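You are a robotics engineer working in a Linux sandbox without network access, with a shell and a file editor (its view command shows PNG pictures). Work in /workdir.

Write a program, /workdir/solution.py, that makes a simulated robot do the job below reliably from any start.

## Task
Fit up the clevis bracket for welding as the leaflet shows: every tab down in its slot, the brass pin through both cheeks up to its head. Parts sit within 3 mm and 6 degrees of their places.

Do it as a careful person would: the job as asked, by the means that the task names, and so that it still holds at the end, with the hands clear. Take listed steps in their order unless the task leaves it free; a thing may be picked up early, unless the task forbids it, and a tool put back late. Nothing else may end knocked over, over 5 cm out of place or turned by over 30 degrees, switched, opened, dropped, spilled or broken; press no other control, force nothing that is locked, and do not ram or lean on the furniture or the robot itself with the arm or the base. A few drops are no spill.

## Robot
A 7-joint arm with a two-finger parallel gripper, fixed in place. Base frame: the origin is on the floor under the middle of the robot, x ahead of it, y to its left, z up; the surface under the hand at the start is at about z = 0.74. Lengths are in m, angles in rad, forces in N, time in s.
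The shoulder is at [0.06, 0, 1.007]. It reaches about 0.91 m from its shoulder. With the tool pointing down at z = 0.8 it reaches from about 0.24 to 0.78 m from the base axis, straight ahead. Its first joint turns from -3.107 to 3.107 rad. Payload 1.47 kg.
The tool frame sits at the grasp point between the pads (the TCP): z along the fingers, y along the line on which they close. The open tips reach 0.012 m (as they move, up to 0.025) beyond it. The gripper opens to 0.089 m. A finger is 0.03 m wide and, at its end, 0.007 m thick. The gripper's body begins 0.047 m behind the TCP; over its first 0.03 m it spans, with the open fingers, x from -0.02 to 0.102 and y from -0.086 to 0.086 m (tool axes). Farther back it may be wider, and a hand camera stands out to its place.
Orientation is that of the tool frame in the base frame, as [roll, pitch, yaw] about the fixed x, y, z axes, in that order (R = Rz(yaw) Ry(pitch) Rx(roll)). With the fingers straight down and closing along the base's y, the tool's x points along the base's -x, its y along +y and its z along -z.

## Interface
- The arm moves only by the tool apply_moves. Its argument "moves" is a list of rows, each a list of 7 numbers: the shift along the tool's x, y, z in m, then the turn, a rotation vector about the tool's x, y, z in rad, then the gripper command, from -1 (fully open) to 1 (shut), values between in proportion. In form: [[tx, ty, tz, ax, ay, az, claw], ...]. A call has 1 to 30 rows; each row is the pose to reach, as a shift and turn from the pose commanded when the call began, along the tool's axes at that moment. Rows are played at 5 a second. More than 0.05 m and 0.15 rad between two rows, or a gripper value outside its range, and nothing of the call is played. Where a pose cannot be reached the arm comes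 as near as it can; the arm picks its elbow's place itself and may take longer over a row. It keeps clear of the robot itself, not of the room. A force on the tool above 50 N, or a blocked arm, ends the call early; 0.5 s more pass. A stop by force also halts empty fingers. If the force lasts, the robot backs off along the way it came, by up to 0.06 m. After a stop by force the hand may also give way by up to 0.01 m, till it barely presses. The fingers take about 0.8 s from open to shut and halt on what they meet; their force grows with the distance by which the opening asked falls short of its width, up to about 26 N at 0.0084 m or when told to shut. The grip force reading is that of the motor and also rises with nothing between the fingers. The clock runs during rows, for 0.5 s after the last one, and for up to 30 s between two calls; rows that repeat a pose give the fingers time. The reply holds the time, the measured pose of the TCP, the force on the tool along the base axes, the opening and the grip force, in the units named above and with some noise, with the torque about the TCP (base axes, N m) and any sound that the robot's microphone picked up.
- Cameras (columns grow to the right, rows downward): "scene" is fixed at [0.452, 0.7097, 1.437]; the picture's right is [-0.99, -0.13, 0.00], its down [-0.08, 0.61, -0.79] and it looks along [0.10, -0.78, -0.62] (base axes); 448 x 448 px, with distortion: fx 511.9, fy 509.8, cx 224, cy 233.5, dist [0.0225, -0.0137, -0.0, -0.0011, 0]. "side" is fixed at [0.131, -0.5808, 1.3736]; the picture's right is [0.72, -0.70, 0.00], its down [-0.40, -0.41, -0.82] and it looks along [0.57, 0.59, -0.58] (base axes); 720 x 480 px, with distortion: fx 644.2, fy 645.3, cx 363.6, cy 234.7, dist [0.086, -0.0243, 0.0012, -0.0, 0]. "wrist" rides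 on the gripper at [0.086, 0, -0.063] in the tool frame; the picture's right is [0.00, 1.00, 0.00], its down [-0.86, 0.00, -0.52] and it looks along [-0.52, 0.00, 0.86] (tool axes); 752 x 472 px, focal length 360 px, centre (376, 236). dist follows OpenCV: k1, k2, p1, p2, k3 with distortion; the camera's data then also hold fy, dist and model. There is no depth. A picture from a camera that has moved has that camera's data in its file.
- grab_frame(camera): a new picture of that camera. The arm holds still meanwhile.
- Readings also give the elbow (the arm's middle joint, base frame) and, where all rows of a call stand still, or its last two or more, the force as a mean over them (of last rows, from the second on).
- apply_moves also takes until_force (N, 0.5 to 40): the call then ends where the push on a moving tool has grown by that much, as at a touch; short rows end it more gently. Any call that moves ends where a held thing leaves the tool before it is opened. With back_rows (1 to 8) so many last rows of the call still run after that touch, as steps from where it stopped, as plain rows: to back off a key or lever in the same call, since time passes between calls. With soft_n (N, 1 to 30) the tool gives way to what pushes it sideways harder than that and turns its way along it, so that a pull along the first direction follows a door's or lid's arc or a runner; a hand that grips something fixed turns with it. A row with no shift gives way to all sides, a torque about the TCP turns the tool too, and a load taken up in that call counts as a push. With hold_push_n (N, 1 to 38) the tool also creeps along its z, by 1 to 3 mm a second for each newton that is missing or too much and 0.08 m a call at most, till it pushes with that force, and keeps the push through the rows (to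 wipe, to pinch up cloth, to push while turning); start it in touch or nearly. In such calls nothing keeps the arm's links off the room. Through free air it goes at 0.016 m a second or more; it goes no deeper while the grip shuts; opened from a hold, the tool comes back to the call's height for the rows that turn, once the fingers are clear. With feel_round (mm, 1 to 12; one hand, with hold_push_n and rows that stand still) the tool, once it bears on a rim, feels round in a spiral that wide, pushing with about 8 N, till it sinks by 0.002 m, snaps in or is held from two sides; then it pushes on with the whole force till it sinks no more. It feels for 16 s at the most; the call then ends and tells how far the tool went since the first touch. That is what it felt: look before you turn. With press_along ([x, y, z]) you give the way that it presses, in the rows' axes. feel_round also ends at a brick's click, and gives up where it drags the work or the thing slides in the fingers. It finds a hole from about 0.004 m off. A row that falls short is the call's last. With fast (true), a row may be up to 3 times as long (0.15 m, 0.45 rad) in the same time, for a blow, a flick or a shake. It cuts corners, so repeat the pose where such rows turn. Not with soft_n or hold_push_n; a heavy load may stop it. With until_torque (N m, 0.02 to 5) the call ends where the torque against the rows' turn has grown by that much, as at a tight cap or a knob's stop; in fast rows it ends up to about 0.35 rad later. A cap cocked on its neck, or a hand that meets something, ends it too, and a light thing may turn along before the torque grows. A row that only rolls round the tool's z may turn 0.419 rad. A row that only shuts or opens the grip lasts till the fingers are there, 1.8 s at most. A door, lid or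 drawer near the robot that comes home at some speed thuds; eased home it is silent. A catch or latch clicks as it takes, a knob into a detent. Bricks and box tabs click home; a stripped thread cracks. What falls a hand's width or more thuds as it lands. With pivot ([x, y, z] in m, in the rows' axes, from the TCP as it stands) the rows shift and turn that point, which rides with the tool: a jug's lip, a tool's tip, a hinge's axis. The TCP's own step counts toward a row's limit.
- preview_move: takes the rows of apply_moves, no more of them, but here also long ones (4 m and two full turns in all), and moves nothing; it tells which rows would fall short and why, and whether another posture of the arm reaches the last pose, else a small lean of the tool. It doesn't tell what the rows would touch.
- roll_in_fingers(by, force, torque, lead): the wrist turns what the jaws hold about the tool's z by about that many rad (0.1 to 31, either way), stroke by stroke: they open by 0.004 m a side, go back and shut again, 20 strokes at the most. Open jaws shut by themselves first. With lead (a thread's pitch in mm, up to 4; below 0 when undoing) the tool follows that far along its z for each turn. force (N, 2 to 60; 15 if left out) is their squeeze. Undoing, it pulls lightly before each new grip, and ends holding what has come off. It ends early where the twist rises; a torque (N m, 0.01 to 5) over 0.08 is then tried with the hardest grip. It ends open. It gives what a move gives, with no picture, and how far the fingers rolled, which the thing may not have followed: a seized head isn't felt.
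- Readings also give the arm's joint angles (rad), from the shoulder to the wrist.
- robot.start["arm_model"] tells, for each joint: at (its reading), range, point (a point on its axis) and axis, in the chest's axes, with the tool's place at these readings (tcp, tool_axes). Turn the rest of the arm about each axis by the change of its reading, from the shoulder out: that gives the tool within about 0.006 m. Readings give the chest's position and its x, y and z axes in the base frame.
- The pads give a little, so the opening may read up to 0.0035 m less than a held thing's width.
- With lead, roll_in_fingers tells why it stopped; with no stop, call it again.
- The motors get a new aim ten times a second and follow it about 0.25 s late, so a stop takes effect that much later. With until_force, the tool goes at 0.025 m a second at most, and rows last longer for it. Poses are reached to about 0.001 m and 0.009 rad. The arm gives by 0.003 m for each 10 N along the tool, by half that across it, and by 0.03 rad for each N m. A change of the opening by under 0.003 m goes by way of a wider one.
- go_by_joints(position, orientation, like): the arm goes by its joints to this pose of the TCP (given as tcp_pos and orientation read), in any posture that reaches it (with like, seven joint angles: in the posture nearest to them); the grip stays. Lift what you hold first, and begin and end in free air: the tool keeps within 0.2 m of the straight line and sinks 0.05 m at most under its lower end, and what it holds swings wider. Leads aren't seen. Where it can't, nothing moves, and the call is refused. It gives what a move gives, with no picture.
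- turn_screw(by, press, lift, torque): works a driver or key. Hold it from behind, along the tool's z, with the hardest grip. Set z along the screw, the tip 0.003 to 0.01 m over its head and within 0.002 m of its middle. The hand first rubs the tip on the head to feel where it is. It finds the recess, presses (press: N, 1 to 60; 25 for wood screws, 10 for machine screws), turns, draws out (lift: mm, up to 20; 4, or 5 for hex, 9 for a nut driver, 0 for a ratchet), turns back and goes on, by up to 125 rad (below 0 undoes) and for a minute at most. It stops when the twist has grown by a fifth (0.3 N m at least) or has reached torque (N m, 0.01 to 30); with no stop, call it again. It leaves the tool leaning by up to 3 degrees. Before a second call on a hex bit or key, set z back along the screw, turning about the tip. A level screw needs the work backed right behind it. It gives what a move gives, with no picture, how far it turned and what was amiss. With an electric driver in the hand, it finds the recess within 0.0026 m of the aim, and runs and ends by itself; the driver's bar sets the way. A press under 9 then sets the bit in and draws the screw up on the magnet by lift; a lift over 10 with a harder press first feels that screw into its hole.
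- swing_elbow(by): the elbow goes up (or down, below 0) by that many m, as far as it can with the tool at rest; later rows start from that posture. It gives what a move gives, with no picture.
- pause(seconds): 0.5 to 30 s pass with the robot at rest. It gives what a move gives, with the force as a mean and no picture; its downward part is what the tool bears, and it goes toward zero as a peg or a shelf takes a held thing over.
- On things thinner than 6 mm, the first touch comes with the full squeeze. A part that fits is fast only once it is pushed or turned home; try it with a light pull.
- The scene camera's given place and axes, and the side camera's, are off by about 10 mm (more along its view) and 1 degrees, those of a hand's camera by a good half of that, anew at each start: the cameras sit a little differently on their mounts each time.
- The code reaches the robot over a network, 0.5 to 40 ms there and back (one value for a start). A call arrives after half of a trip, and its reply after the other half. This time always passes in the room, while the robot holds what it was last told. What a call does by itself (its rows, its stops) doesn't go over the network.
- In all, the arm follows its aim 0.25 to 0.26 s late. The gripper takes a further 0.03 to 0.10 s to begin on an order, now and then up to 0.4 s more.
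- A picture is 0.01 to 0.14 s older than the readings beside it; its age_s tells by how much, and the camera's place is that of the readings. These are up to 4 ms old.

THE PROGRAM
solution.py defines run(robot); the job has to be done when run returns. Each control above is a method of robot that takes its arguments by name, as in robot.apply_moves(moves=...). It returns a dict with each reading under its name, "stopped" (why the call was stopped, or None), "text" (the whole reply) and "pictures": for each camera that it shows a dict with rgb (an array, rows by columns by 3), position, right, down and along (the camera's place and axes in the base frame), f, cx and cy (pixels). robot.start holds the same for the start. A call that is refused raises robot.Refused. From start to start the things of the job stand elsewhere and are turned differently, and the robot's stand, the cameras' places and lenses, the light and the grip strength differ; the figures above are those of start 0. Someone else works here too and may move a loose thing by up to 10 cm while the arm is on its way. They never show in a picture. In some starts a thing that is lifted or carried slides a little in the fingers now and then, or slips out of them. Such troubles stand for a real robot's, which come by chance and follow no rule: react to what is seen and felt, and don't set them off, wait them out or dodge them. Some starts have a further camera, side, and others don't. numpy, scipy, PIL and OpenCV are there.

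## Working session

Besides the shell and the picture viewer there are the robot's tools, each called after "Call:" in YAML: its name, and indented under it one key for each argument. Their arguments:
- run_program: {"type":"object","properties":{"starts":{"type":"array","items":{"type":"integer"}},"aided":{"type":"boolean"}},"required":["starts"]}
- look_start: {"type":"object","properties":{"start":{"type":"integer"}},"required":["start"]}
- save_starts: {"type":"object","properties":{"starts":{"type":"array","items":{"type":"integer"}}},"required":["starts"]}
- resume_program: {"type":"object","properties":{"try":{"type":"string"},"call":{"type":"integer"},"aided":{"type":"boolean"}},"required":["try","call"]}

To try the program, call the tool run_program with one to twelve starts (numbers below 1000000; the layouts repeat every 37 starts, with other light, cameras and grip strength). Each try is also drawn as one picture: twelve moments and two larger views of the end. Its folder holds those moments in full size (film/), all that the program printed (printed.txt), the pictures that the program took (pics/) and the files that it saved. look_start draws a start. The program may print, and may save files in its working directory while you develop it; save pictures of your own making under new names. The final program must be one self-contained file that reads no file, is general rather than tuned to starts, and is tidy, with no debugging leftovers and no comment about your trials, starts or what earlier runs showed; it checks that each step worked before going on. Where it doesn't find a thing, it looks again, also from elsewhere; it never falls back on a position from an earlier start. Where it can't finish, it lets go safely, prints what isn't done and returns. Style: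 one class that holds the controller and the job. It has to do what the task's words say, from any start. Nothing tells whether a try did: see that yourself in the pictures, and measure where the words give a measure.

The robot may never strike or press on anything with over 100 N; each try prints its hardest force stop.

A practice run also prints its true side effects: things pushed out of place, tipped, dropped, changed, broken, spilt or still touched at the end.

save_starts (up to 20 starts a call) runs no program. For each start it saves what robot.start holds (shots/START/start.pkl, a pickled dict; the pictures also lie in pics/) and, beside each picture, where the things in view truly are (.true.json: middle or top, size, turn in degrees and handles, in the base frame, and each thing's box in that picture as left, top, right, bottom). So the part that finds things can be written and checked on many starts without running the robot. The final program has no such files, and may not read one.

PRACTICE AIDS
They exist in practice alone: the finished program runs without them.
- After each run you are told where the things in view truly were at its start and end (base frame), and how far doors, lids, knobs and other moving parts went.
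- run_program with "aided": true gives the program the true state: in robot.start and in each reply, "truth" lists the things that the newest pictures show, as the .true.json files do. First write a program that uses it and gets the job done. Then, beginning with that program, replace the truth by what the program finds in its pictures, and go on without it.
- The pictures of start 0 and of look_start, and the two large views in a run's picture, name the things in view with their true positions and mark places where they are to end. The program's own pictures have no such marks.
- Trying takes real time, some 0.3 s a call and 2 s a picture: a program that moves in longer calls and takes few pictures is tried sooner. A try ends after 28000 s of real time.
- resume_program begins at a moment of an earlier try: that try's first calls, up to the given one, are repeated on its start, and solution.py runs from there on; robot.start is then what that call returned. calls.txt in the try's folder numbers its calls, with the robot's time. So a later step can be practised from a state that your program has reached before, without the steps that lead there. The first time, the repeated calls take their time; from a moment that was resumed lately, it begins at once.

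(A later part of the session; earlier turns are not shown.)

View /workdir/v/a.png

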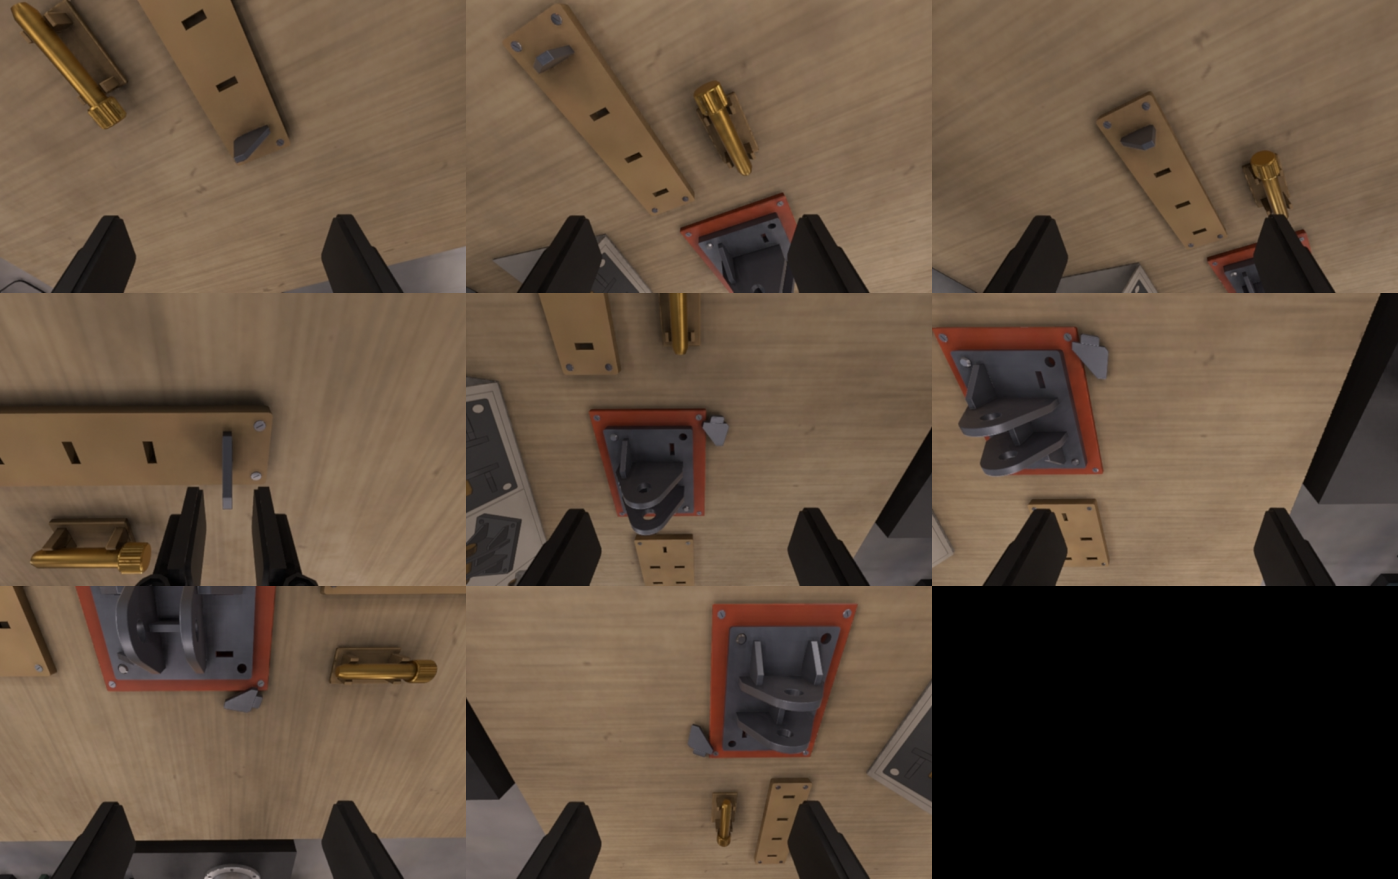

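View /workdir/runs/026_start7007/pics/000_side.png

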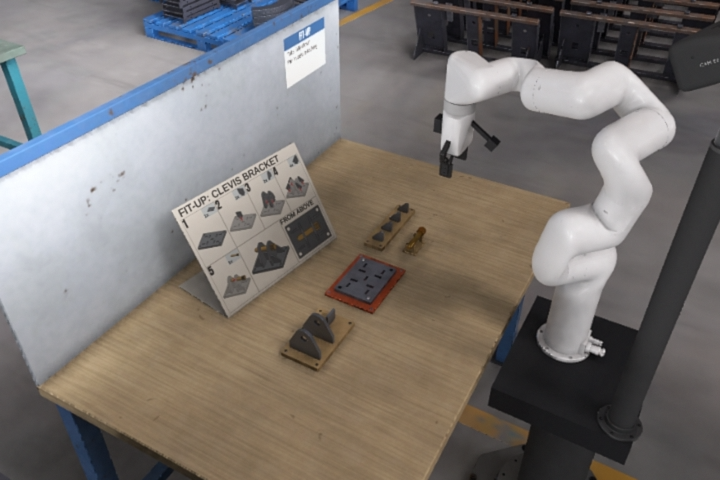

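```bash
cd /workdir && python3 - <<'E'
import cv2,numpy as np,glob
d='runs/026_start7007/pics/'
ims=[cv2.imread(d+f'{n}_wrist.png') for n in (329,332,336,343)]
ims=[cv2.resize(i,None,fx=.8,fy=.8,interpolation=cv2.INTER_AREA) for i in ims]
cv2.imwrite('v/a.png',np.vstack([np.hstack(ims[i:i+2]) for i in range(0,len(ims),2)]))
E
```

```text
(no output)
```

View /workdir/v/a.png

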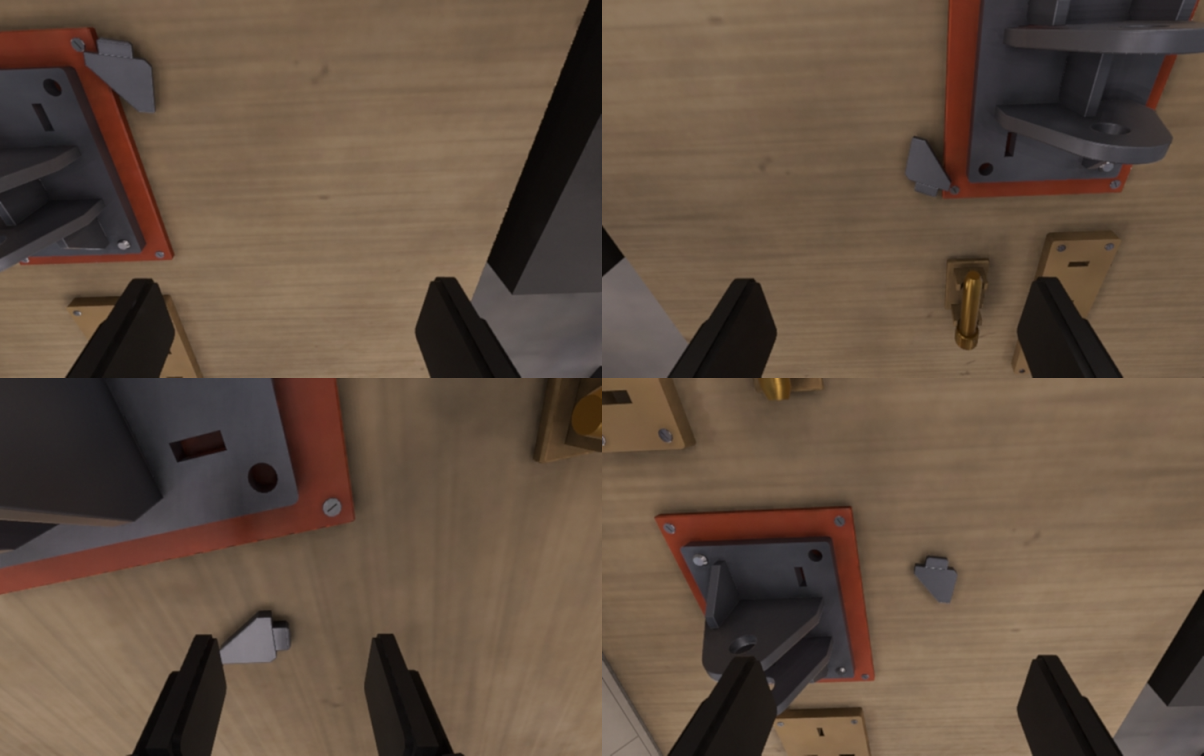

